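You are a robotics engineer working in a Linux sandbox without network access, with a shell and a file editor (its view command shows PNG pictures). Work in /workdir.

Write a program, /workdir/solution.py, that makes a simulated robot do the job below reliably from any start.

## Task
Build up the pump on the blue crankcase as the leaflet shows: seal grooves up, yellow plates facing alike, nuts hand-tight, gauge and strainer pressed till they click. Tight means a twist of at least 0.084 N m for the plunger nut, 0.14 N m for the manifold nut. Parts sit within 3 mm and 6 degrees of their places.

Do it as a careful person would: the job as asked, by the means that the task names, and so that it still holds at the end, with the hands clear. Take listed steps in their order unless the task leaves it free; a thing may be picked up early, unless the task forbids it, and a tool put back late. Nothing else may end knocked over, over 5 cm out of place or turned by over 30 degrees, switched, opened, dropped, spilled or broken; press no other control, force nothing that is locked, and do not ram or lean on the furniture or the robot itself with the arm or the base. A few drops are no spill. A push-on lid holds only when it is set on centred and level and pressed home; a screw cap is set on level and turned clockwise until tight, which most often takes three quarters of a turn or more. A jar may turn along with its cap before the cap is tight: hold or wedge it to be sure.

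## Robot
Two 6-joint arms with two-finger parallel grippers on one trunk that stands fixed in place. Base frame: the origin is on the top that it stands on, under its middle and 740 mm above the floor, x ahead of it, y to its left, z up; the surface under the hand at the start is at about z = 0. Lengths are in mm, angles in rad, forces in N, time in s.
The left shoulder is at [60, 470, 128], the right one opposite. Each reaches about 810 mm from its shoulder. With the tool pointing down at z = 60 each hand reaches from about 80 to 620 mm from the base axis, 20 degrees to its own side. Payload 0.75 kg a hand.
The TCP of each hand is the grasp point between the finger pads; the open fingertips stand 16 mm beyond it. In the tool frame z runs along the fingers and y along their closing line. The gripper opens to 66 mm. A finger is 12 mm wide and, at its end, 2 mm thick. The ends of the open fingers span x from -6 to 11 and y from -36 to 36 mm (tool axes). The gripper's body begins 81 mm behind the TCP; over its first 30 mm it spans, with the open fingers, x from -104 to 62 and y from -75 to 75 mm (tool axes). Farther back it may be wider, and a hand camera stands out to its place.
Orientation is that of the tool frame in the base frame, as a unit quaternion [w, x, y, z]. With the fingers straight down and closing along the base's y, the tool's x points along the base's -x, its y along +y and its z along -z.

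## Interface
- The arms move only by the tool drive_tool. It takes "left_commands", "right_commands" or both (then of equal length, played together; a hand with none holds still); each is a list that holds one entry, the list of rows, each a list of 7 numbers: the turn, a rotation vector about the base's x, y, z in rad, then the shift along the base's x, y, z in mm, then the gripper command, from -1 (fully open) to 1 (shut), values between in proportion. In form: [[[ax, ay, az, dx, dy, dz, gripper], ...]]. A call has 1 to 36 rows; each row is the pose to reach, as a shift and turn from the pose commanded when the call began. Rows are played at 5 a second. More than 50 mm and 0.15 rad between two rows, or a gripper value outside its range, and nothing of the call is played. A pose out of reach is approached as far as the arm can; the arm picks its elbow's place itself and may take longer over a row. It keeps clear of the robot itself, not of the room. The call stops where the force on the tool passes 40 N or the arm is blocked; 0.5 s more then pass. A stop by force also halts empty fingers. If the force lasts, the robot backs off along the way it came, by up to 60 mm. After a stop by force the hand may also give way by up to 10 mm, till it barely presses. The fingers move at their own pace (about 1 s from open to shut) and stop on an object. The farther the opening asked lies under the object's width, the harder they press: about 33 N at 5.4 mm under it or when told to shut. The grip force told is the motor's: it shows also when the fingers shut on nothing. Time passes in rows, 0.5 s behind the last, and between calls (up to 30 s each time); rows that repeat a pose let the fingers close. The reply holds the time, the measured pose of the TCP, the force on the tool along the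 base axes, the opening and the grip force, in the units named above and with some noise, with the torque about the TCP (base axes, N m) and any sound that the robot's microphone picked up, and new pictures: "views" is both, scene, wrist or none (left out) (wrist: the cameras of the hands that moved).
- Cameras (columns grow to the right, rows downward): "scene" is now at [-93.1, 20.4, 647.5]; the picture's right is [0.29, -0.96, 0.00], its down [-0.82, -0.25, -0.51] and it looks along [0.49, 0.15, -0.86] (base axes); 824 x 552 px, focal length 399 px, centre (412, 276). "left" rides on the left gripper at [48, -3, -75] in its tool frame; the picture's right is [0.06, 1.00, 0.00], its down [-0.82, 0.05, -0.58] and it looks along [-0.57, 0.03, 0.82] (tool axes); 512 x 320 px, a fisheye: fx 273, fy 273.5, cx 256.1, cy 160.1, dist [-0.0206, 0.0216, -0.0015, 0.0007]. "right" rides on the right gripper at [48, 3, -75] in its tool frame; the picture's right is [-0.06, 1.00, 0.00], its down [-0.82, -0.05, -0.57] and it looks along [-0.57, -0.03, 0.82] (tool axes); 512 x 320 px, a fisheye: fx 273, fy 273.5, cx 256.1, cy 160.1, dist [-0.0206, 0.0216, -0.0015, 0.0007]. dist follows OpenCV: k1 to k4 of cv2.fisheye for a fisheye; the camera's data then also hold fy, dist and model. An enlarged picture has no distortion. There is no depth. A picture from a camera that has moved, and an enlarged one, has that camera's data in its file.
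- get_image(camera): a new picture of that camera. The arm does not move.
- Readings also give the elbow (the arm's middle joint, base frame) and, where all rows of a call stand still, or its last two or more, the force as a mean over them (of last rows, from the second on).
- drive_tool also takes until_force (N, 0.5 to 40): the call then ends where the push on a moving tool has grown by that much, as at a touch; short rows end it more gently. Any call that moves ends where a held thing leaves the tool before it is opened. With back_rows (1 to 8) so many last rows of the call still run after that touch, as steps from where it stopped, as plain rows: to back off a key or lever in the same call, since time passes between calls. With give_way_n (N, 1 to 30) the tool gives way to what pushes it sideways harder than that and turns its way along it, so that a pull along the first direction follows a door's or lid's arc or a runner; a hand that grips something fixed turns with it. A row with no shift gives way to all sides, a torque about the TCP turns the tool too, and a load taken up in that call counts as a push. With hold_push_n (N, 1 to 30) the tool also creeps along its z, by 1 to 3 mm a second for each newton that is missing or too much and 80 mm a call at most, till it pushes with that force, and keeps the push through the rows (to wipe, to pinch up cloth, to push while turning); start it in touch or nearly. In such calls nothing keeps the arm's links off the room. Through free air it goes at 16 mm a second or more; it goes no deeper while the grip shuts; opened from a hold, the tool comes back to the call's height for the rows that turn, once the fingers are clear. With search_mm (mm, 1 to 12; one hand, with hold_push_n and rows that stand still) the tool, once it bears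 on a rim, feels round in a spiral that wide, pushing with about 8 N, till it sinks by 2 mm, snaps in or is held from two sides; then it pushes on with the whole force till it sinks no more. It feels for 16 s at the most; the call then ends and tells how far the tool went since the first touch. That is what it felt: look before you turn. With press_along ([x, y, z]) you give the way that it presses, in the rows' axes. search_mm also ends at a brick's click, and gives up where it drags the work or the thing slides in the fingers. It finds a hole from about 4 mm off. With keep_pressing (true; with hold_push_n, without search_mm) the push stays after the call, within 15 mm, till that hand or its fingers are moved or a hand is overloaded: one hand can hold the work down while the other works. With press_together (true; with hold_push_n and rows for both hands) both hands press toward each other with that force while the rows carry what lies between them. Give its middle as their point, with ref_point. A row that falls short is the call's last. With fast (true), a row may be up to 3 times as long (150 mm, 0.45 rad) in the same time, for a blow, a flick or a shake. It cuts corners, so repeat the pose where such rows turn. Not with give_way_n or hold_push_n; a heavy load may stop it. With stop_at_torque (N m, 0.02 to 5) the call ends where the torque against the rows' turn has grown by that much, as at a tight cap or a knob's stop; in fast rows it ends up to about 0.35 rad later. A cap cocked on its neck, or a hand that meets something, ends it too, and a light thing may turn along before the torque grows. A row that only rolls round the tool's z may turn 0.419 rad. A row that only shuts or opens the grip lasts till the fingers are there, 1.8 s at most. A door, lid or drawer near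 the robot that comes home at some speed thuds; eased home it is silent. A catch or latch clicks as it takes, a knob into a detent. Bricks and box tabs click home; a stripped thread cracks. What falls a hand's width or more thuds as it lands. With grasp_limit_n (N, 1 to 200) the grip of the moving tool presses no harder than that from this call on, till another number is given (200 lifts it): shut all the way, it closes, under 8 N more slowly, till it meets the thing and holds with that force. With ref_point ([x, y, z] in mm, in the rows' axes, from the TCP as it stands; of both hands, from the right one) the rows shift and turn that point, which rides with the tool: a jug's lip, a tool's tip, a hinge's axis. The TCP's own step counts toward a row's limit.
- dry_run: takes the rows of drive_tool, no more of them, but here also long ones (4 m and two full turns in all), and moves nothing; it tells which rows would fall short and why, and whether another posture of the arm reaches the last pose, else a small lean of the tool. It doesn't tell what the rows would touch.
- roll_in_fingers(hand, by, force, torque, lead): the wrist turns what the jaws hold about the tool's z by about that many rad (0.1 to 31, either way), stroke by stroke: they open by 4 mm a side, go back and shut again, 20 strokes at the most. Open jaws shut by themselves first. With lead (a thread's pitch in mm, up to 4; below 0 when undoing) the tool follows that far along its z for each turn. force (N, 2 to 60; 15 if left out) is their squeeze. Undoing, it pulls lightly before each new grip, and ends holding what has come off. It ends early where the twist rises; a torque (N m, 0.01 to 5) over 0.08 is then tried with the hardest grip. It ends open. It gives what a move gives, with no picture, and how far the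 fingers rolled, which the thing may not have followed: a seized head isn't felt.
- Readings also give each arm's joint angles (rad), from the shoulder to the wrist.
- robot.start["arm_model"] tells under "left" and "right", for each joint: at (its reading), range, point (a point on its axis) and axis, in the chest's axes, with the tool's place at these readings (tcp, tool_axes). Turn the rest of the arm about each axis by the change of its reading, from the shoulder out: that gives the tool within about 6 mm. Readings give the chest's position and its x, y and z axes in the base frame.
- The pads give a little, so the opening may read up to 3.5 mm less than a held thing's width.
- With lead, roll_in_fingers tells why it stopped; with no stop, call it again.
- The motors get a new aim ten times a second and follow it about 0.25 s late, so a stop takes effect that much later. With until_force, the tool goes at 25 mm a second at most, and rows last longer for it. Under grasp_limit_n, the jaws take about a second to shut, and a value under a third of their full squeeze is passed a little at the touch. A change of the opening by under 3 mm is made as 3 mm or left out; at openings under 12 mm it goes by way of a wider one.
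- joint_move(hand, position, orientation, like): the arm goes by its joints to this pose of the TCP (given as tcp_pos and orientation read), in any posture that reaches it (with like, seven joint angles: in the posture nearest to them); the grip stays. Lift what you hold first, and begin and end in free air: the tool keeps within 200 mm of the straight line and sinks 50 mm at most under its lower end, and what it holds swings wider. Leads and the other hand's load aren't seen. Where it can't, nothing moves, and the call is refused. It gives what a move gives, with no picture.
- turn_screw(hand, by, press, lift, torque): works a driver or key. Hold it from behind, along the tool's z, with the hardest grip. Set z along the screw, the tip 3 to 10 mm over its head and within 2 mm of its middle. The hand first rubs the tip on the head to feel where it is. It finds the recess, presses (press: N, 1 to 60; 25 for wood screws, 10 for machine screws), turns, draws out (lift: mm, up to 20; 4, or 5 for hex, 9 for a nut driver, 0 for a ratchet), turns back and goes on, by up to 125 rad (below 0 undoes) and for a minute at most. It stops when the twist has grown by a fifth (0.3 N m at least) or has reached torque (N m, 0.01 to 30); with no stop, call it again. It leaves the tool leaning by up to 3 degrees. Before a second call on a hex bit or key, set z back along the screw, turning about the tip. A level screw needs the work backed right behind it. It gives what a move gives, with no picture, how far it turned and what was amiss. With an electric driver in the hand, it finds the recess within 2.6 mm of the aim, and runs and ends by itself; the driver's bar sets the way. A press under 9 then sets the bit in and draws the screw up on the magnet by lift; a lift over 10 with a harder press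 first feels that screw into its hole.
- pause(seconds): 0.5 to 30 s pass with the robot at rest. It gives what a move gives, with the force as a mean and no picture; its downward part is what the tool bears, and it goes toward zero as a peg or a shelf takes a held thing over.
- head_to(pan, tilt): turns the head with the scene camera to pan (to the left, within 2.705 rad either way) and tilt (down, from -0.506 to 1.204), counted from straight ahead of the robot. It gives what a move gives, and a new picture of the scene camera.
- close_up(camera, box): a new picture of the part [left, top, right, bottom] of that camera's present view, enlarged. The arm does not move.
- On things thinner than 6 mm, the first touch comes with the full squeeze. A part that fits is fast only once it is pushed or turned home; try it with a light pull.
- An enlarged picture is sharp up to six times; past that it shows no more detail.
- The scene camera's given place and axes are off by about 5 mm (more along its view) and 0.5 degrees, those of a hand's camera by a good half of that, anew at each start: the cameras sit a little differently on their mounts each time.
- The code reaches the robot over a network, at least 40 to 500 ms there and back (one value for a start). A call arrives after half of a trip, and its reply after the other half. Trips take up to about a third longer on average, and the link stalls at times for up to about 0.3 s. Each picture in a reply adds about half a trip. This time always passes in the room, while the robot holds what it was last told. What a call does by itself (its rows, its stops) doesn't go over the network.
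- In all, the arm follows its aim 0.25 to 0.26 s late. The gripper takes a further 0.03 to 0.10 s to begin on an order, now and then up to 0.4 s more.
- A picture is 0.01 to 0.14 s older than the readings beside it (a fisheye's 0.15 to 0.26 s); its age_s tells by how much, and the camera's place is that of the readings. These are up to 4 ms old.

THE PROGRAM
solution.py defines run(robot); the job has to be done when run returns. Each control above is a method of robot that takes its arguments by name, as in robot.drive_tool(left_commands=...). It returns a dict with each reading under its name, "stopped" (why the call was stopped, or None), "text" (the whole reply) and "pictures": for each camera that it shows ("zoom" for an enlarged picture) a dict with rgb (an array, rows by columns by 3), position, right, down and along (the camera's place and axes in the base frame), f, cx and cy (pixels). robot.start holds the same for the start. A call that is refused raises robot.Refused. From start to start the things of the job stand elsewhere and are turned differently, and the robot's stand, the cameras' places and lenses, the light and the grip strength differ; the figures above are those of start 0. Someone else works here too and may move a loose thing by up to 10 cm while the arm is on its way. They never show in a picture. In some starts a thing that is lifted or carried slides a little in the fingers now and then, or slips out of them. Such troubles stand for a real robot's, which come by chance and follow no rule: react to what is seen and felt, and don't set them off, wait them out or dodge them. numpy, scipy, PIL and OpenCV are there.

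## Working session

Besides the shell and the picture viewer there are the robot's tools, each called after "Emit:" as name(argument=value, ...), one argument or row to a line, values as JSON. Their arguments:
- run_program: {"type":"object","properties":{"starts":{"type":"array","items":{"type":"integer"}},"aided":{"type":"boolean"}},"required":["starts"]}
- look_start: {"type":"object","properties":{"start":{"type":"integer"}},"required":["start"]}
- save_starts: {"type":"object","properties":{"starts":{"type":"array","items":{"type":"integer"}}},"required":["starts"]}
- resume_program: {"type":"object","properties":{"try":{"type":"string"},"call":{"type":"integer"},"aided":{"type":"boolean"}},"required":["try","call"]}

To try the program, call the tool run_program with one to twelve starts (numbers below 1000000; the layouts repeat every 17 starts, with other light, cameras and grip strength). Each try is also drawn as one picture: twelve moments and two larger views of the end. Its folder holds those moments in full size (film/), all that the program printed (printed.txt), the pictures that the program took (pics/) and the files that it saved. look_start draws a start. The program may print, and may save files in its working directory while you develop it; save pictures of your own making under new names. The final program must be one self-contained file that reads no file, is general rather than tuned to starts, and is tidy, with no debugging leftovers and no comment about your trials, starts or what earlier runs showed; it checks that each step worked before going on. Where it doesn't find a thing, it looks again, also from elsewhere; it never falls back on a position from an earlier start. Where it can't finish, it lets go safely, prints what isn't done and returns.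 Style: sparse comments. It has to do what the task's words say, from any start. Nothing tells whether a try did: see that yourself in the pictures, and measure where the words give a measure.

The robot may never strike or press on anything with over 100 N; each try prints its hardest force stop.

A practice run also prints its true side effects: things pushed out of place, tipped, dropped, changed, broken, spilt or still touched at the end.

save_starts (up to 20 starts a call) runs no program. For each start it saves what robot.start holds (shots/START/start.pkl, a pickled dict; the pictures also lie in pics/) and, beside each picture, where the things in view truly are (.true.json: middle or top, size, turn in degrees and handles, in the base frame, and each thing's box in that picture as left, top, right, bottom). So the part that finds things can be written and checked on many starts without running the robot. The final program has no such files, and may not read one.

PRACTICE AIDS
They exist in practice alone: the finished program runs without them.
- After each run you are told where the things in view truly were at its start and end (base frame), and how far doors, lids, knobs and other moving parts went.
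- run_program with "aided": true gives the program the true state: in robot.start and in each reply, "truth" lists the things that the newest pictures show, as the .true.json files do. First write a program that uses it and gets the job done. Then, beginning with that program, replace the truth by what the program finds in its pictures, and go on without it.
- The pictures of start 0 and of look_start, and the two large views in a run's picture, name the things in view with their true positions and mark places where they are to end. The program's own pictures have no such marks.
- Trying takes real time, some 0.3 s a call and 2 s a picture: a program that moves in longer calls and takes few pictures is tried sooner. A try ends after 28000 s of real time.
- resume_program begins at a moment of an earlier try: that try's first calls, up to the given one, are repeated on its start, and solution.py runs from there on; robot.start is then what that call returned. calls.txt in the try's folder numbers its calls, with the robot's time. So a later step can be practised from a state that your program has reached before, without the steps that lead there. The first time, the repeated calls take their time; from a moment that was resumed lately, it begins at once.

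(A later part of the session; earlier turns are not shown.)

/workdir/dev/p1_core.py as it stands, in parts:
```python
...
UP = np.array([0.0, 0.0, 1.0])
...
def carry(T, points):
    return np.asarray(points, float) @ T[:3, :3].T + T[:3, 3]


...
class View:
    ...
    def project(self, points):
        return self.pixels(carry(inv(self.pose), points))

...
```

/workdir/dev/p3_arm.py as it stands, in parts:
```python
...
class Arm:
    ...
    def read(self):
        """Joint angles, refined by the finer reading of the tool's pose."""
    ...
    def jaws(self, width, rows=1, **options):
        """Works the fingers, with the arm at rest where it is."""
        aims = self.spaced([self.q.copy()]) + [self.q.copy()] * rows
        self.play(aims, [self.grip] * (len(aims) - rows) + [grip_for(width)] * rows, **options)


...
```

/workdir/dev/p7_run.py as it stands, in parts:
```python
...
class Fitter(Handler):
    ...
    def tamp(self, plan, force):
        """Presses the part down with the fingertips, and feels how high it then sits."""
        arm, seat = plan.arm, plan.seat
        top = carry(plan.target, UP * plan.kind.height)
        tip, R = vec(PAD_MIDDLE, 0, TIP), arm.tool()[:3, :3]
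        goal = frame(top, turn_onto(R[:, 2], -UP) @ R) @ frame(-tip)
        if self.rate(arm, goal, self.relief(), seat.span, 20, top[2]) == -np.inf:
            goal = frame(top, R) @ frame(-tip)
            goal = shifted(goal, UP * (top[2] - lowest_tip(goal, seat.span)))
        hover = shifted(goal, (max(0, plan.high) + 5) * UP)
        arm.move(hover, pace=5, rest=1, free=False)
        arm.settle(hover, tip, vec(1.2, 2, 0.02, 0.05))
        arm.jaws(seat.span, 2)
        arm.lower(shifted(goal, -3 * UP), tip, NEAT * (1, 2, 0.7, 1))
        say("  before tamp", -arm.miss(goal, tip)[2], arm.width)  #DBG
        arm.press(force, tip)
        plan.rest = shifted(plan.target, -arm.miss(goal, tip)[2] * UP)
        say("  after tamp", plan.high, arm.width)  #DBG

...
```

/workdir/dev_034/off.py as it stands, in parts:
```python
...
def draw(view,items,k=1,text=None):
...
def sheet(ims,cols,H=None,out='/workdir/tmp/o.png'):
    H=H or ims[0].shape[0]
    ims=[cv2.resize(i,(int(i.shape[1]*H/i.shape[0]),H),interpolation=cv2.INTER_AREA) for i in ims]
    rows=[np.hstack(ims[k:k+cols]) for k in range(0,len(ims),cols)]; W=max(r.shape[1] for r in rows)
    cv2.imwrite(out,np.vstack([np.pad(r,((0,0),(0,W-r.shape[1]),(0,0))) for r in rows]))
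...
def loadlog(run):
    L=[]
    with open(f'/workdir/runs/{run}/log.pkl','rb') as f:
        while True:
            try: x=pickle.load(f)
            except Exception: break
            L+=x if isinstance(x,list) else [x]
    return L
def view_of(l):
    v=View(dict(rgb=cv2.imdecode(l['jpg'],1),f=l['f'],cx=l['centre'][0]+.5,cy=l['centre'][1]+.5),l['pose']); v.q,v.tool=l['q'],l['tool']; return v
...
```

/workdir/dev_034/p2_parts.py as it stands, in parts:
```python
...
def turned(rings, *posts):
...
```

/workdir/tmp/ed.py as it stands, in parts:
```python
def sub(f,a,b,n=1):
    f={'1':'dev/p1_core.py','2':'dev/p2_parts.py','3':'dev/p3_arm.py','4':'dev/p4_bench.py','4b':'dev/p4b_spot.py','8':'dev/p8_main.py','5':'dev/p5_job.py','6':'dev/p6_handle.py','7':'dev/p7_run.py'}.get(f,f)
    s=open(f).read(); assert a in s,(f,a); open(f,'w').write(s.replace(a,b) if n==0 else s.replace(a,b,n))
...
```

```bash
cd /workdir; cat dev/dbg.py dev/drop.py dev/off.py dev/mkdbg.sh dev/build.py; echo ------; cat tmp/a.py; echo -----; cat tmp/ed.py; cat tmp/v.py; ls runs | tail -30; df -h . | tail -1; nproc; free -g
```

```text
import pickle, time, os, re, traceback
np.set_printoptions(precision=2, suppress=True, linewidth=200)
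T0=time.time(); LIMIT=float(@LIMIT@)
MODES=@MODES@
def clock(): return '[wall %d cpu %d]'%(time.time()-T0,time.process_time())
def say(*a):
    with open('say.txt','a') as f: print(*[round(float(x),3) if isinstance(x,(float,np.floating)) else x for x in a],file=f)
NKEPT=[0]
def keep(tag,view,**kw):
    with open('log.pkl','ab') as f: pickle.dump(dict(tag=tag,jpg=cv2.imencode('.jpg',view.rgb,[1,95])[1],f=view.f,centre=view.centre,pose=view.pose,q=getattr(view,'q',None),tool=getattr(view,'tool',None),**kw),f)
    if tag not in('note',): say('      #%d %s'%(NKEPT[0],tag))
    NKEPT[0]+=1
def probe_nut(job,plan,left):
    if not PROBE[0]: return
    rest=plan.rest
    ok=job.inspect(plan,plan.seat.way); say('  PROBE left',left,'seen',plan.high if ok else None); plan.rest=rest
PROBE=[False]
class Counting:
    def __init__(s,robot): s._r=robot; s.start=robot.start; s.n=0
    def __getattr__(s,k):
        if k.startswith('__'): raise AttributeError(k)
        f=getattr(s._r,k)
        if k=='Refused': return f
        def g(**kw):
            if time.time()-T0>LIMIT: say('WALL CLOCK GUARD'); raise SystemExit('wall clock guard')
            s.n+=1; r=f(**kw)
            if r.get('stopped'): say('  STOPPED',s.n,k,r['stopped'])
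            odd=[l for l in r.get('text','').split('\n') if l.strip() and not l.startswith(('time','left_','right_','chest','head','left joints','right joints','stopped','stops so far'))]
            if odd and k not in('close_up','get_image','head_to'): say('  TEXT',s.n,k,odd)
            return r
        return g
_survey=Assembly.survey
def survey(self):
    _survey(self)
    m=re.search(r'start(\d+)',os.getcwd()); mode=MODES.get(int(m.group(1))) if m else None
    say('cwd',os.getcwd(),'mode',mode)
    if mode and "drops" not in globals(): self.empty=[SEATS[k] for k in mode]; PROBE[0]=True
Assembly.survey=survey
_note=Assembly.note
def note(self,view,kinds,tumbled):
    others=[p for p in self.parts if not any(s.kind is p.kind for s in self.empty)]
    _note(self,view,kinds,tumbled); self.parts+=[p for p in others if p not in self.parts]
if MODES: Assembly.note=note
_run=run
def run(robot):
    r=Counting(robot)
    try: _run(r)
    except SystemExit: pass
    except Exception: say(traceback.format_exc()); print(traceback.format_exc()[-1500:])
    import resource; say('END calls',r.n,clock(),'MB',resource.getrusage(0).ru_maxrss//1024)
    print(''.join(l for l in open('say.txt') if l.startswith(('TROUBLE','END','WALL')))[-900:])


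# drop test harness
TRUTH=[None]
_keep=keep
def keep(tag,view,**kw): _keep(tag,view,truth=TRUTH[0],victim=VICTIM[0],**kw)
VICTIM=[None]; FUSE=[None]
_ask=Link.ask
def ask(self,control,**a):
    r=_ask(self,control,**a)
    if control in('close_up','get_image'): TRUTH[0]=r.get('truth')
    return r
Link.ask=ask
_play=Arm.play
def play(self,aims,grips=None,**o):
    if FUSE[0] is not None and self.grip>.99 and grips is None:
        if FUSE[0]<len(aims):
            n=FUSE[0]; FUSE[0]=None; a=(aims+aims[-1:]*3)[:n+3]; w=self.width
            _play(self,a,[1.0]*n+[grip_for(min(66,w+12))]*3); _play(self,[a[-1]]*3,[1.0]*3)
            say('INJECTED drop at',self.tool()[:3,3]); return 'stopped: the held thing left the tool'
        FUSE[0]-=len(aims)
    return _play(self,aims,grips,**o)
Arm.play=play
Assembly.note=note
OTHERS=[]
_nc=Assembly.next_carry
def next_carry(self,parts,seats): return _nc(self,[p for p in parts if p not in OTHERS],seats[:1])
Assembly.next_carry=next_carry
class Enough(Exception): pass
_bring=Assembly.bring; ARMED=[None]
def bring(self,plan,by):
    if ARMED[0] is not None:
        r=self.route(plan.arm,shifted(plan.goal,by),plan.arm.width,carry(plan.held,plan.kind.hull))
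        n=len([q for a,b in zip([plan.arm.tool()]+r,r) for q in plan.arm.path(a,b,32.)])
        FUSE[0]=int(ARMED[0]*n); ARMED[0]=None
    _bring(self,plan,by)
    if plan.seat and plan.kind.flats==6: raise Enough
Assembly.bring=bring
def drops(robot):
    job=Assembly(robot); job.survey(); job.surveyed=True
    start=int(re.search(r'start(\d+)',os.getcwd()).group(1)); rng=np.random.default_rng(start); rod=start%3
    order=[rod,3+rod,6+rod,9+rod,12+rod,15,18,19,16]
    if start in MODES: order=MODES[start]; job.empty=list(SEATS)
    for k in order:
        seat=SEATS[k]; kind=seat.kind; VICTIM[0]=kind.name; mine=[p for p in job.parts if p.kind is kind]
        job.empty=[seat]+[s for s in SEATS if s.kind is kind and s is not seat][:len(mine)-1]; OTHERS[:]=[]
        if not mine: continue
        try: victim=job.choose(kind).part
        except Trouble as t: say('RESULT',kind.name,'cannot start',t); continue
        OTHERS[:]=[p for p in mine if p is not victim]; ARMED[0]=None if kind is MANIFOLD or start in MODES else rng.uniform(0,.9)
        job.searches=0; why=[]; t0=job.link.reply['time']; res='FAILED'
        for n in range(9):
            try:
                job.step()
                if seat in job.filled: res='placed'; break
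            except Enough: res='brought'; break
            except Trouble as t:
                say('TROUBLE',t,job.link.reply['time'],clock()); why.append(str(t)[-28:])
                if job.searches>=2 and 'gripped' in str(t) or 'found' in str(t) or why[-2:]==[why[-1]]*2 and 'gripped' in str(t): break
        say('RESULT',kind.name,res,round(job.link.reply['time']-t0),why); ARMED[0]=FUSE[0]=None
        if job.under_way:
            try: job.free_hand(job.under_way)
            except Trouble as t: say('cleanup',t)
            job.under_way=None
        job.lost_near=None
    job.leave()
def run(robot):
    r=Counting(robot)
    try: drops(r)
    except SystemExit: pass
    except Exception: say(traceback.format_exc()); print(traceback.format_exc()[-1500:])
    say('END calls',r.n,clock())
    print(' '.join(l.split('[')[0][7:].strip()+';' for l in open('say.txt') if l.startswith(('RESULT','WALL'))))
# offline helpers: exec this to get the solution's namespace
import os,pickle,json,glob,sys,time
for _f in ('p1_core','p2_parts','p3_arm','p4_bench','p4b_spot','p5_job','p6_handle','p7_run','p8_main'):
    if os.path.exists(f'/workdir/dev/{_f}.py'): exec(compile(open(f'/workdir/dev/{_f}.py').read(),_f,'exec'))
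def say(*a): pass
def keep(*a,**k): pass
def clock(): return ''
def probe_nut(*a): pass
np.set_printoptions(precision=2,suppress=True,linewidth=200)
def draw(view,items,k=1,text=None):
    im=cv2.resize(view.rgb[:,:,::-1],None,fx=k,fy=k,interpolation=cv2.INTER_CUBIC)
    for shape,pose,col in items:
        _,uv,_=view.trace(shape,pose)
        if not len(uv): continue
        for p,s in zip(uv,view.shows(uv)):
            if np.abs(p).max()<5000: cv2.circle(im,(int((p[0]+.5)*k*16-8),int((p[1]+.5)*k*16-8)),12,col if s else (128,128,128),-1,cv2.LINE_AA,4)
    if text: cv2.putText(im,text,(3,14),0,.5,(0,255,255),1)
    return im
def sheet(ims,cols,H=None,out='/workdir/tmp/o.png'):
    H=H or ims[0].shape[0]
    ims=[cv2.resize(i,(int(i.shape[1]*H/i.shape[0]),H),interpolation=cv2.INTER_AREA) for i in ims]
    rows=[np.hstack(ims[k:k+cols]) for k in range(0,len(ims),cols)]; W=max(r.shape[1] for r in rows)
    cv2.imwrite(out,np.vstack([np.pad(r,((0,0),(0,W-r.shape[1]),(0,0))) for r in rows]))
def loadpic(f):
    p=json.load(open(f+'.json')); p['rgb']=cv2.imread(f+'.png')[:,:,::-1].copy(); return p
def loadlog(run):
    L=[]
    with open(f'/workdir/runs/{run}/log.pkl','rb') as f:
        while True:
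            try: x=pickle.load(f)
            except Exception: break
            L+=x if isinstance(x,list) else [x]
    return L
def view_of(l):
    v=View(dict(rgb=cv2.imdecode(l['jpg'],1),f=l['f'],cx=l['centre'][0]+.5,cy=l['centre'][1]+.5),l['pose']); v.q,v.tool=l['q'],l['tool']; return v
class FakeRobot:
    def __init__(s,start=0): s.start=pickle.load(open(f'/workdir/shots/{start}/start.pkl','rb'))
def truth(s): return json.load(open(f'/workdir/shots/{s%17}/pics/000_scene.true.json'))['things']
def all_edges(shape,eye):
    h=shape.hides; shape.hides=lambda p,e,slack=.25: np.zeros(len(p),bool)
    P,T=shape.edges(eye); del shape.hides
    return P,T,~shape.hides(P,eye)
def bundle(make,G,items,free,rounds=(8,5,3,2,2),spread=(10,10,10,.1,.1,.1),quiet=False):
    """items: list of [view,pose,(prior)]; refines the named entries of G"""
    G=dict(G); S=np.diag(1/np.array(spread,float)**2)
    for reach in rounds:
        base=make(G); vs=[make({**G,k:G[k]+1e-4}) for k in free]; A=np.eye(len(free))*.3; b=np.zeros(len(free)); shares=[]
        for it in items:
            view=it[0]; prior=it[2] if len(it)>2 else None
            f=view.fit(base,it[1],spread,prior=prior,reaches=(reach,)); it[1]=f.pose; shares.append(f.share)
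            tc=inv(view.pose)@f.pose; eye=inv(tc)[:3,3]; P,T,seen=all_edges(base,eye); loc=carry(tc,P); uv=view.pixels(loc)
            al=view.pixels(carry(tc,P+.01*T))-uv; al/=np.linalg.norm(al,axis=1,keepdims=True)+1e-12; n=np.c_[-al[:,1],al[:,0]]
            off,st=view.nearest_edges(uv,n,reach); w=st*seen*view.shows(uv)/(1+(off/max(.6,reach/2.5))**2)
            pull=(np.c_[n,-(n*loc[:,:2]).sum(1)/loc[:,2]]*view.f/loc[:,2:])@tc[:3,:3]; Jp=np.c_[pull,np.cross(P,pull)]
            Jg=np.array([((lambda Q: Q-P if len(Q)==len(P) else 0*P)(all_edges(v,eye)[0])*pull).sum(1)/1e-4 for v in vs]).T
            Hpp=Jp.T@(Jp*w[:,None])+S; Hpg=Jp.T@(Jg*w[:,None]); K=np.linalg.solve(Hpp,Hpg).T
            gp=Jp.T@(w*off)+(S@nudge_of(inv(f.pose)@prior) if prior is not None else 0)
            A+=Jg.T@(Jg*w[:,None])-K@Hpg; b+=Jg.T@(w*off)-K@gp
        d=np.linalg.solve(A,b)
        for k,x in zip(free,d): G[k]+=x
    if not quiet: print('share %.3f'%np.mean(shares),{k:(round(float(G[k]),2),round(float(s),2)) for k,s in zip(free,np.sqrt(np.diag(np.linalg.inv(A))))})
    return G
def load_ck(path):
    G=globals()
    class U(pickle.Unpickler):
        def persistent_load(s,i): return G[i[1:]] if i[0]=='C' else [k for k in G.values() if isinstance(k,Kind) and k.name==i[1:]][0]
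    return U(open('/workdir/runs/'+path,'rb')).load()[1]
def state_at(run,idx,L=None):
    """An Assembly as it stood at log entry idx (parts that were seen by a hand since the last map are dropped)."""
    L=L or loadlog(run); s=int(run.split('start')[1])%17; job=Assembly(FakeRobot(s)); K={k.name:k for k in KINDS}
    w=max(i for i in range(idx+1) if L[i]['tag']=='wide'); W=L[w]
    job.bench.pump=W['pump']; job.bench.wide=view_of(W); job.strangers=Relief(np.float32(W['heights']))
    for a,e in zip(job.arms,W['errors']): a.errors=e
    job.parts=[Part(K[n],p,m) for n,p,m in W['parts']]; filled=list(W['filled']); last=None
    for l in L[w:idx+1]:
        if l['tag']=='see': last=l
        if l['tag']=='held' and last is not None:
            job.parts=[p for p in job.parts if norm(p.pose[:3,3]-last['fit'][:3,3])>15]; last=None
        if l['tag']=='seated' and l['seat'] not in filled: filled.append(l['seat'])
    job.filled=[SEATS[k] for k in filled]; job.empty=[x for x in SEATS if x not in job.filled]
    for a in job.arms: a.q=a.joints(frame(a.shoulder+(200,0,172),facing(0))); a.aim=a.q.copy(); job.parked.add(a)
    if L[idx].get('arm'):
        a=job.arms[L[idx]['arm']=='right']; a.q=L[idx]['q']; a.aim=a.q.copy(); a.width=L[idx]['width']; job.parked.discard(a)
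    return job
#!/bin/bash
# usage: dev/mkdbg.sh LIMIT 'MODES' [extra files]
cd /workdir; L=$1; M=$2; shift; shift
sed -e "s/@LIMIT@/$L/" -e "s/@MODES@/$M/" dev/dbg.py > tmp/dbg_now.py
python dev/build.py tmp/dbg_now.py "$@"
import sys,re
# usage: build.py [final] [extra files...]
args=sys.argv[1:]; final='final' in args; extra=[a for a in args if a!='final']
parts=['dev/p1_core.py','dev/p2_parts.py','dev/p3_arm.py']
import os
for f in ('dev/p4_bench.py','dev/p4b_spot.py','dev/p5_job.py','dev/p6_handle.py','dev/p7_run.py','dev/p8_main.py'):
    if os.path.exists(f): parts.append(f)
src=''.join(open(f).read() for f in parts+extra)
if final: src=''.join(l for l in src.splitlines(True) if not l.rstrip().endswith('#DBG'))
compile(src,'solution.py','exec')
open('solution.py','w').write(src); print(len(src.splitlines()),'lines')
------
exec(open('/workdir/dev/off.py').read())
LL={}
def get(s,i):
    if s not in LL: LL[s]=loadlog('035_start%d'%s)
    l=LL[s][i]; v=view_of(l); job.arms[0].mask_fingers(v,l['width']); return v,l
job=Assembly(FakeRobot(2))
def gauge(G): return turned([(20, 44.5), (17.5, 45), (1.75, 43.5), (19, G['zb']),(G['rb'],G['z0']),(20,G['zr']),(4.9,G['o1']),(4.9,G['o2']),(4.9,G['c']),(G['rt'],0.0)], (19, G['zb'], 41, 8), (20, G['zr'], 44.4, 0),(G['rb'],G['z0'],30,0),(7,G['h'],26,0),(4.9, G['c'], G['h'], 6))
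G=dict(zb=26.4,rb=17.6,z0=25,zr=41.,o1=7.,o2=9.,c=.8,rt=4.1,h=16.)
def hyps(kind,mid,z=0):
    up=frame(mid*(1,1,0)+z*UP); 
    return [up,up@kind.end_for_end]+lying_poses(kind,mid,24)
items=[]; ims=[]
sh=gauge(G)
for s,i in [(42,179),(42,208),(42,237),(37,140),(37,169),(37,170),(37,171),(37,185),(37,186),(35,135),(35,160),(35,187),(35,188),(35,189),(35,193),(35,196)]:
    v,l=get(s,i); mid=carry(l['fit'],22*UP)
    fs=[v.fit(sh,v.search(sh,p,45,UP),np.r_[3-np.abs(p[2,:3]),.003+.2*np.abs(p[2,:3])],reaches=(14,10,6,4,3,2)) for p in hyps(GAUGE,mid)]
    f=max(fs,key=lambda f:f.count*(2-1/max(f.share,.01)))
    f=v.fit(sh,f.pose,(3,3,3,.1,.1,.01)); print(s,i,round(f.share,2),round(f.count),'axis z %.3f'%f.pose[2,2],'mid',carry(f.pose,35*UP))
    items.append([v,f.pose])
G=bundle(gauge,G,items,list(G),rounds=(6,4,3,2,2),spread=(3,3,3,.1,.1,.01))
sheet([draw(v,[(gauge(G),p,(0,0,255))]) for v,p in items],6,310)
-----
def sub(f,a,b,n=1):
    f={'1':'dev/p1_core.py','2':'dev/p2_parts.py','3':'dev/p3_arm.py','4':'dev/p4_bench.py','4b':'dev/p4b_spot.py','8':'dev/p8_main.py','5':'dev/p5_job.py','6':'dev/p6_handle.py','7':'dev/p7_run.py'}.get(f,f)
    s=open(f).read(); assert a in s,(f,a); open(f,'w').write(s.replace(a,b) if n==0 else s.replace(a,b,n))
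def between(f,a,b,new):
    f={'1':'dev/p1_core.py','2':'dev/p2_parts.py','3':'dev/p3_arm.py','4':'dev/p4_bench.py','4b':'dev/p4b_spot.py','8':'dev/p8_main.py','5':'dev/p5_job.py','6':'dev/p6_handle.py','7':'dev/p7_run.py'}.get(f,f)
    s=open(f).read(); i=s.index(a); j=s.index(b,i) if b else len(s); open(f,'w').write(s[:i]+new+s[j:])
# usage: v.py cols height run:idx,idx,... [run:tag=see/kind=strainer/max]
exec(open('/workdir/dev/off.py').read())
cols,H=int(sys.argv[1]),int(sys.argv[2]); ims=[]
K={k.name:k for k in KINDS}
for a in sys.argv[3:]:
    run,sel=a.split(':'); L=loadlog(run)
    if '=' in sel:
        c=dict(x.split('=') for x in sel.split('/')); n=int(c.pop('n',99)); sk=int(c.pop('skip',0))
        idx=[i for i,l in enumerate(L) if all(v in str(l.get(k)) for k,v in c.items())][sk:sk+n]
    else: idx=[int(x) for x in sel.split(',')]
    for i in idx:
        l=L[i]; v=view_of(l); items=[]
        if 'kind' in l and not os.environ.get('RAW'): items=[(K[l['kind']].shape,l['fit'],(0,0,255))]
        if l['tag']=='pump':
            sh=crankcase_shape()
            for s in l['filled']: sh.join(SEATS[s].kind.shape,(0,SEATS[s].y,SEATS[s].z),edges=s==15)
            items=[(sh,l['fit'],(0,0,255))]
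        if l['tag']=='note': items=[(K[n].shape,p,(0,0,255)) for n,p,m in l['parts']]
        ims.append(draw(v,items,1,'%s #%d %s %.2f'%(run[4:].replace('start','s'),i,l['tag'],l.get('share',0))))
sheet(ims,cols,H)
032_start16
032_start4
032_start7
032_start8
032_start9
033_start0
034_start17
034_start18
034_start19
034_start20
034_start21
034_start22
034_start23
034_start24
034_start25
034_start26
034_start27
034_start31
035_start34
035_start35
035_start36
035_start37
035_start38
035_start39
035_start40
035_start41
035_start42
035_start43
035_start44
035_start45
/dev/vda        252G  6.1G   76G   8% /
2
               total        used        free      shared  buff/cache   available
Mem:               3           0           3           0           0           3
Swap:              0           0           0
```

```bash
cd /workdir; python - <<'E'
exec(open('tmp/ed.py').read())
sub('7',"arm.jaws(seat.span, 2)","arm.jaws(seat.span, 2, grasp_limit_n=30)")
E
time python tmp/a.py
```

```text
42 179 0.0 0 axis z 0.000 mid [101.28 129.7   19.5 ]
42 208 0.19 18 axis z 0.999 mid [95.94 85.87 33.47]
42 237 0.12 13 axis z 0.999 mid [87.71 78.28 33.22]
37 140 0.54 75 axis z -0.002 mid [488.41 163.47  23.81]
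37 169 0.34 42 axis z -0.005 mid [486.65 164.86  20.12]
37 170 0.23 31 axis z 0.000 mid [488.19 163.97  19.42]
37 171 0.47 70 axis z -0.028 mid [487.42 165.11  20.83]
37 185 0.39 57 axis z 0.016 mid [462.54 172.    18.98]
37 186 0.35 47 axis z 0.005 mid [462.63 171.63  19.96]
35 135 0.13 14 axis z -0.010 mid [305.32 179.87  18.25]
35 160 0.59 88 axis z -0.005 mid [335.76 261.3   22.83]
35 187 0.24 23 axis z -0.000 mid [441.67  54.12  19.12]
35 188 0.59 100 axis z -1.000 mid [420.23  18.94   9.97]
35 189 0.62 101 axis z -1.000 mid [420.12  18.61   9.47]
35 193 0.51 88 axis z 0.004 mid [167.11 -11.28  22.96]
35 196 0.42 67 axis z -0.028 mid [149.75  -2.59  20.54]
share 0.368 {'zb': (26.41, 0.04), 'rb': (17.58, 0.03), 'z0': (24.92, 0.04), 'zr': (41.05, 0.04), 'o1': (6.57, 0.13), 'o2': (9.47, 0.07), 'c': (1.12, 0.15), 'rt': (4.31, 0.19), 'h': (16.0, 1.83)}
real	0m14.887s
user	0m14.967s
sys	0m0.120s
```

View /workdir/tmp/o.png

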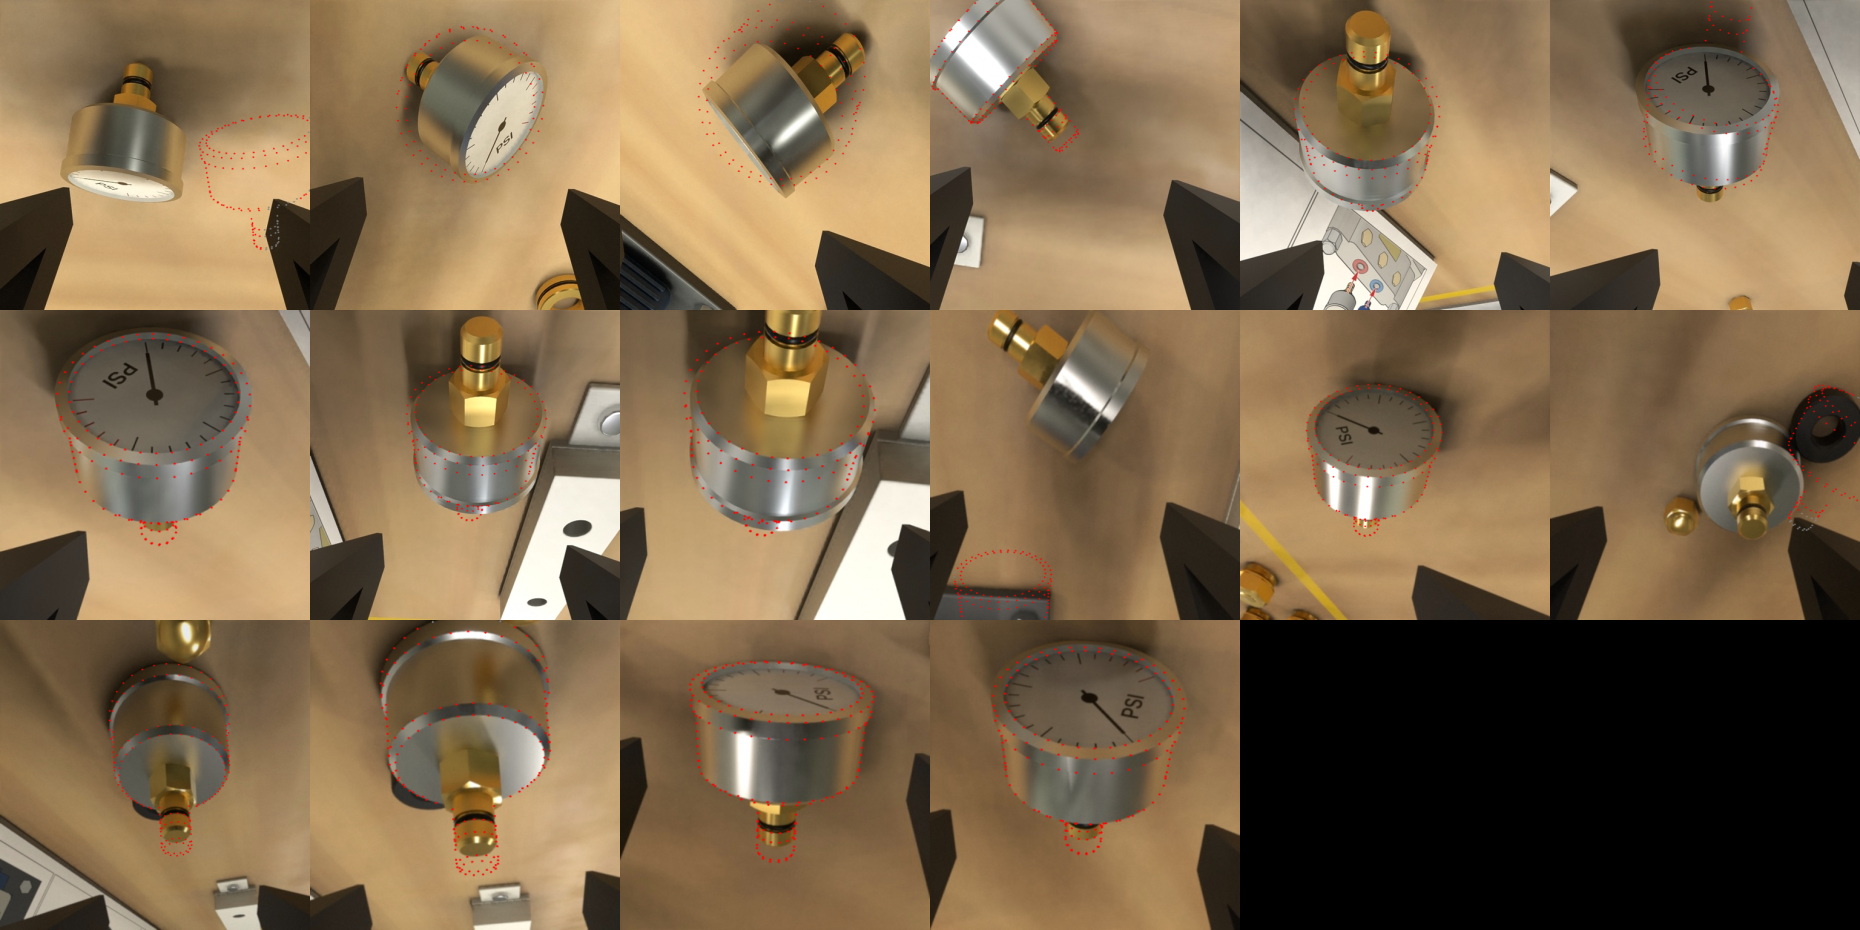

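```bash
cd /workdir; grep -h -A14 "PLAN gauge" runs/034_start{17,18,20,21,24,25,26,27,31}/say.txt | grep -E "see gauge|held|shut" | head -40; grep -h -B12 "DONE gauge" runs/034_start{17,18,20}/say.txt | grep -E "home|pressed|seated|DONE"; python tmp/v.py 6 310 034_start17:kind=gauge 034_start18:kind=gauge 034_start20:kind=gauge
```

```text
  see gauge [201.82 186.3   -0.2 ] moved [ 2.94  2.23 -0.26] 0.88
  see gauge [202.02 186.5   -0.5 ] moved [ 0.21  0.2  -0.3 ] 0.855
  shut 38.8 33.1 [ 0.61 -0.58  0.02] 2840.1
      #165 held
  held [ 3.85  0.11 49.31] change [-0.17  0.11 -1.42  0.26  0.37 -0.  ] 0.839 38.8
  see gauge [249.3  206.19  -0.33] moved [ 1.63  0.4  -0.42] 0.801
  see gauge [249.19 206.14  -0.87] moved [-0.11 -0.05 -0.54] 0.794
  shut 39.2 33.1 [-1.44  1.33 -0.43] 2648.2
      #166 held
  held [ 2.21  0.18 49.15] change [ 0.31  0.17 -0.79  0.15  0.13 -0.  ] 0.866 39.2
  see gauge [465.4  137.32  -0.46] moved [ 4.45  1.24 -0.55] 0.875
  see gauge [465.27 137.03  -1.13] moved [-0.13 -0.29 -0.68] 0.886
  shut 39.0 32.1 [ 1.49 -0.14  0.68] 2673.6
      #157 held
  held [ 4.59  0.02 48.09] change [-1.01  0.02  0.01  0.4   0.12  0.  ] 0.914 39.0
  see gauge [ 55.08 127.35  -0.08] moved [ 0.01  0.55 -0.47] 0.91
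  see gauge [ 54.97 127.44  -0.7 ] moved [-0.12  0.09 -0.62] 0.9
  shut 39.0 33.2 [-0.47 -0.04 -0.4 ] 2574.1
      #156 held
  held [ 3.19 -0.26 49.39] change [ 0.05 -0.26 -0.97 -0.37  0.14  0.  ] 0.854 39.0
  see gauge [409.53 101.4   -0.17] moved [ 2.32 -0.78 -0.24] 0.825
  see gauge [409.73 101.46  -0.7 ] moved [ 0.2   0.06 -0.53] 0.849
  shut 39.0 26.9 [ 0.33 -0.49  0.01] 2734.5
      #180 held
  held [ 4.11 -0.48 48.22] change [-0.6  -0.48 -0.14 -0.21  0.09 -0.  ] 0.908 39.0
  see gauge [181.84 121.24   0.24] moved [1.81 0.22 0.16] 0.875
  see gauge [181.72 120.91  -0.25] moved [-0.11 -0.33 -0.49] 0.858
  shut 39.4 33.0 [ 0.53 -0.43 -0.58] 2457.8
      #158 held
  held [ 3.34 -0.4  49.36] change [ 0.53 -0.39 -0.62  0.19 -0.2   0.  ] 0.877 39.2
  see gauge [147.62 225.35   0.82] moved [-3.52 -0.68  0.37] 0.92
  see gauge [146.59 224.97   0.06] moved [-1.03 -0.38 -0.76] 0.926
  shut 39.2 28.6 [-0.38  1.02 -0.58] 2661.2
      #156 held
  held [17.58  0.4  46.49] change [ 0.16  0.41 -0.73  0.68  0.32  0.  ] 0.951 39.2
  see gauge [412.27  83.45   1.06] moved [-0.85  5.72  0.85] 0.953
  see gauge [412.16  83.94   0.71] moved [-0.11  0.48 -0.35] 0.955
  shut 39.4 32.9 [-0.29  0.13  0.41] 2705.8
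      #166 held
  held [17.37 -0.2  45.5 ] change [-0.05 -0.2  -0.93 -0.13  0.3   0.  ] 0.965 39.4
  home 1.077 38.8 2873.6
  pressed -0.036 38.8
      #167 seated
  seated [-0.52 -0.67  0.21] 0.895 75.148
DONE gauge -21 high 0.208 t 2882.0 [wall 2017 cpu 196]
  home 0.363 39.2 2680.1
  pressed -0.515 39.2
      #168 seated
  seated [ 0.22  0.27 -1.05] 0.265 22.537
      #169 seated
  seated [-0.1  -0.26  5.71] 0.259 21.717
DONE gauge -21 high -0.515 t 2687.6 [wall 1957 cpu 189]
  home 0.579 39.0 2703.5
  pressed -0.504 39.0
      #159 seated
  seated [-0.4  -0.81 -0.23] 0.871 73.15
DONE gauge -21 high -0.232 t 2711.1 [wall 1915 cpu 173]
```

View /workdir/tmp/o.png

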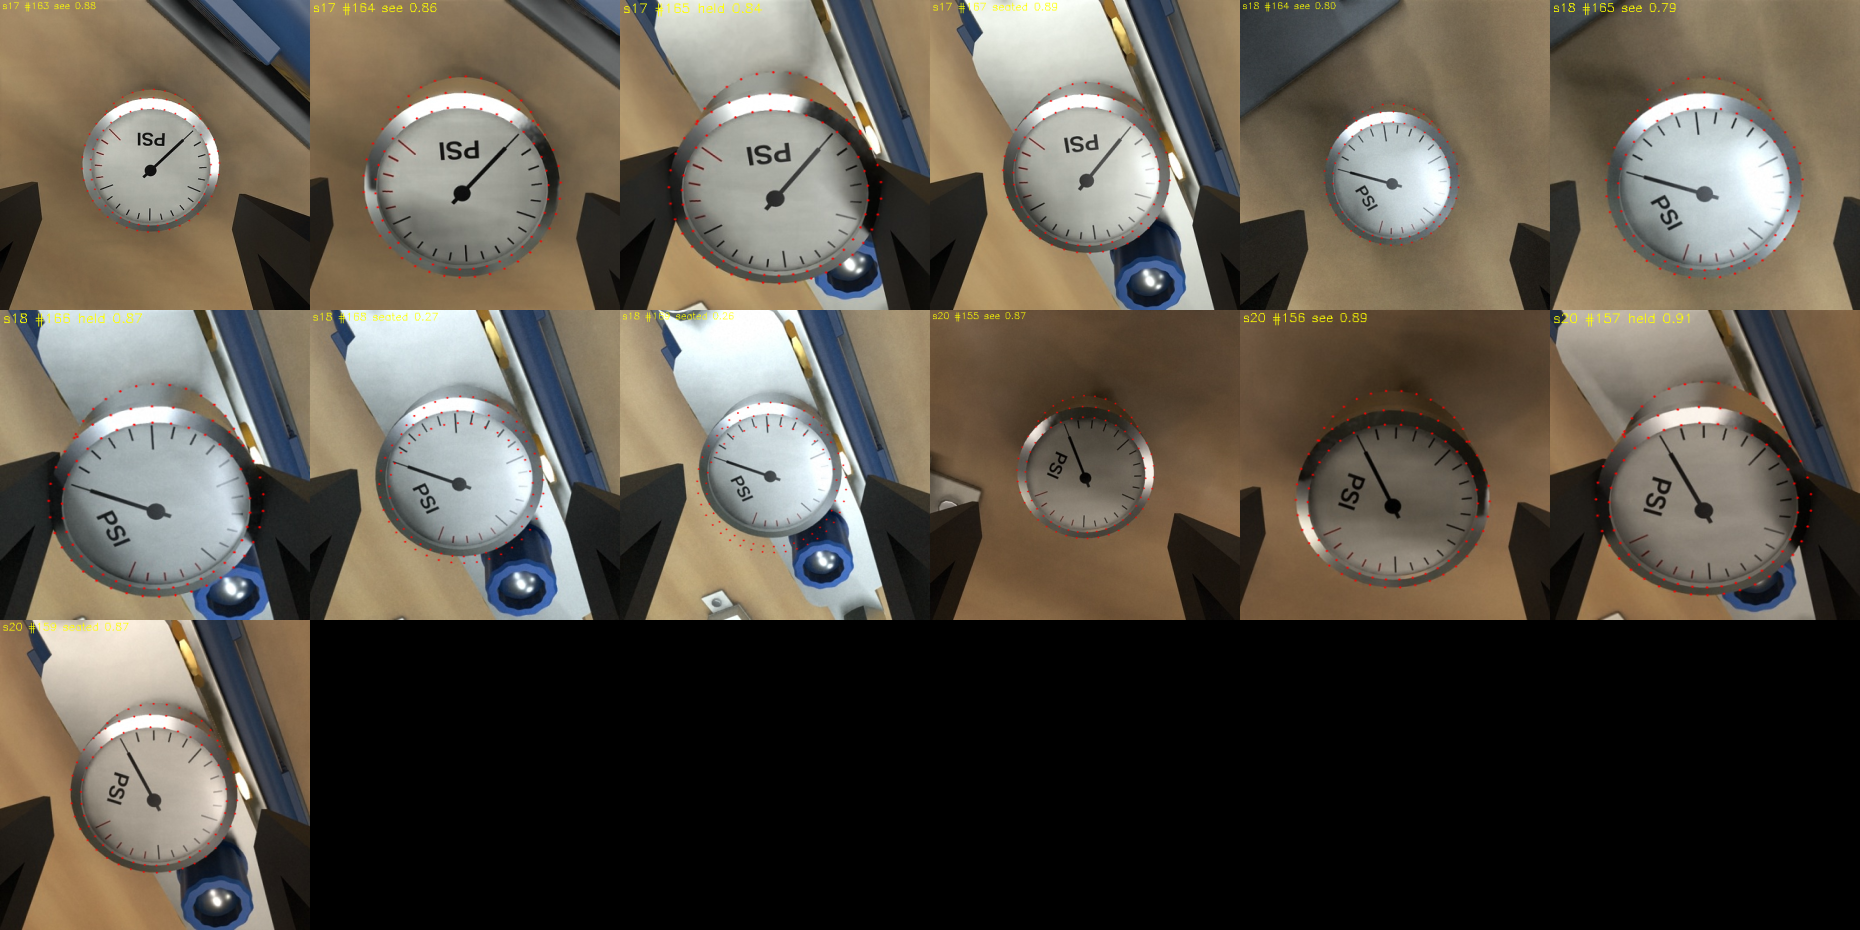

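```bash
cd /workdir; cat > tmp/b.py <<'E'
exec(open('/workdir/dev/off.py').read())
ims=[]
sh=turned([(20, 44.5), (17.5, 45), (1.75, 43.5), (19, 26.4),(4.9,0.01)], (19, 26.4, 42, 8), (20, 41, 44.4, 0),(4.9, 0, 26, 6))
for s in (17,18,20,21,24,25,26,27,31,22,23,19):
    L=loadlog('034_start%d'%s)
    for l in L:
        if l['tag']=='note':
            g=[p for n,p,m in l['parts'] if n=='gauge']
            if g:
                v=view_of(l); uv=v.project(carry(g[0],22*UP)).astype(int)
                if min(uv)>60 and uv[0]<v.rgb.shape[1]-60 and uv[1]<v.rgb.shape[0]-60:
                    im=draw(v,[(sh,g[0],(0,0,255))],3); ims.append(im[3*(uv[1]-60):3*(uv[1]+60),3*(uv[0]-60):3*(uv[0]+60)]); print(s,g[0][:3,3]); break
sheet(ims,6,310)
E
python tmp/b.py
```

```text
17 [198.88 184.07   0.06]
18 [247.67 205.79   0.09]
20 [460.95 136.07   0.1 ]
21 [ 55.07 126.8    0.39]
24 [407.21 102.19   0.07]
25 [180.02 121.01   0.08]
26 [151.13 226.03   0.45]
27 [412.33  80.63   0.36]
31 [380.96 468.28   0.19]
22 [332.88 281.     0.02]
23 [423.3  -34.56   0.29]
19 [346.66 161.85   0.04]
```

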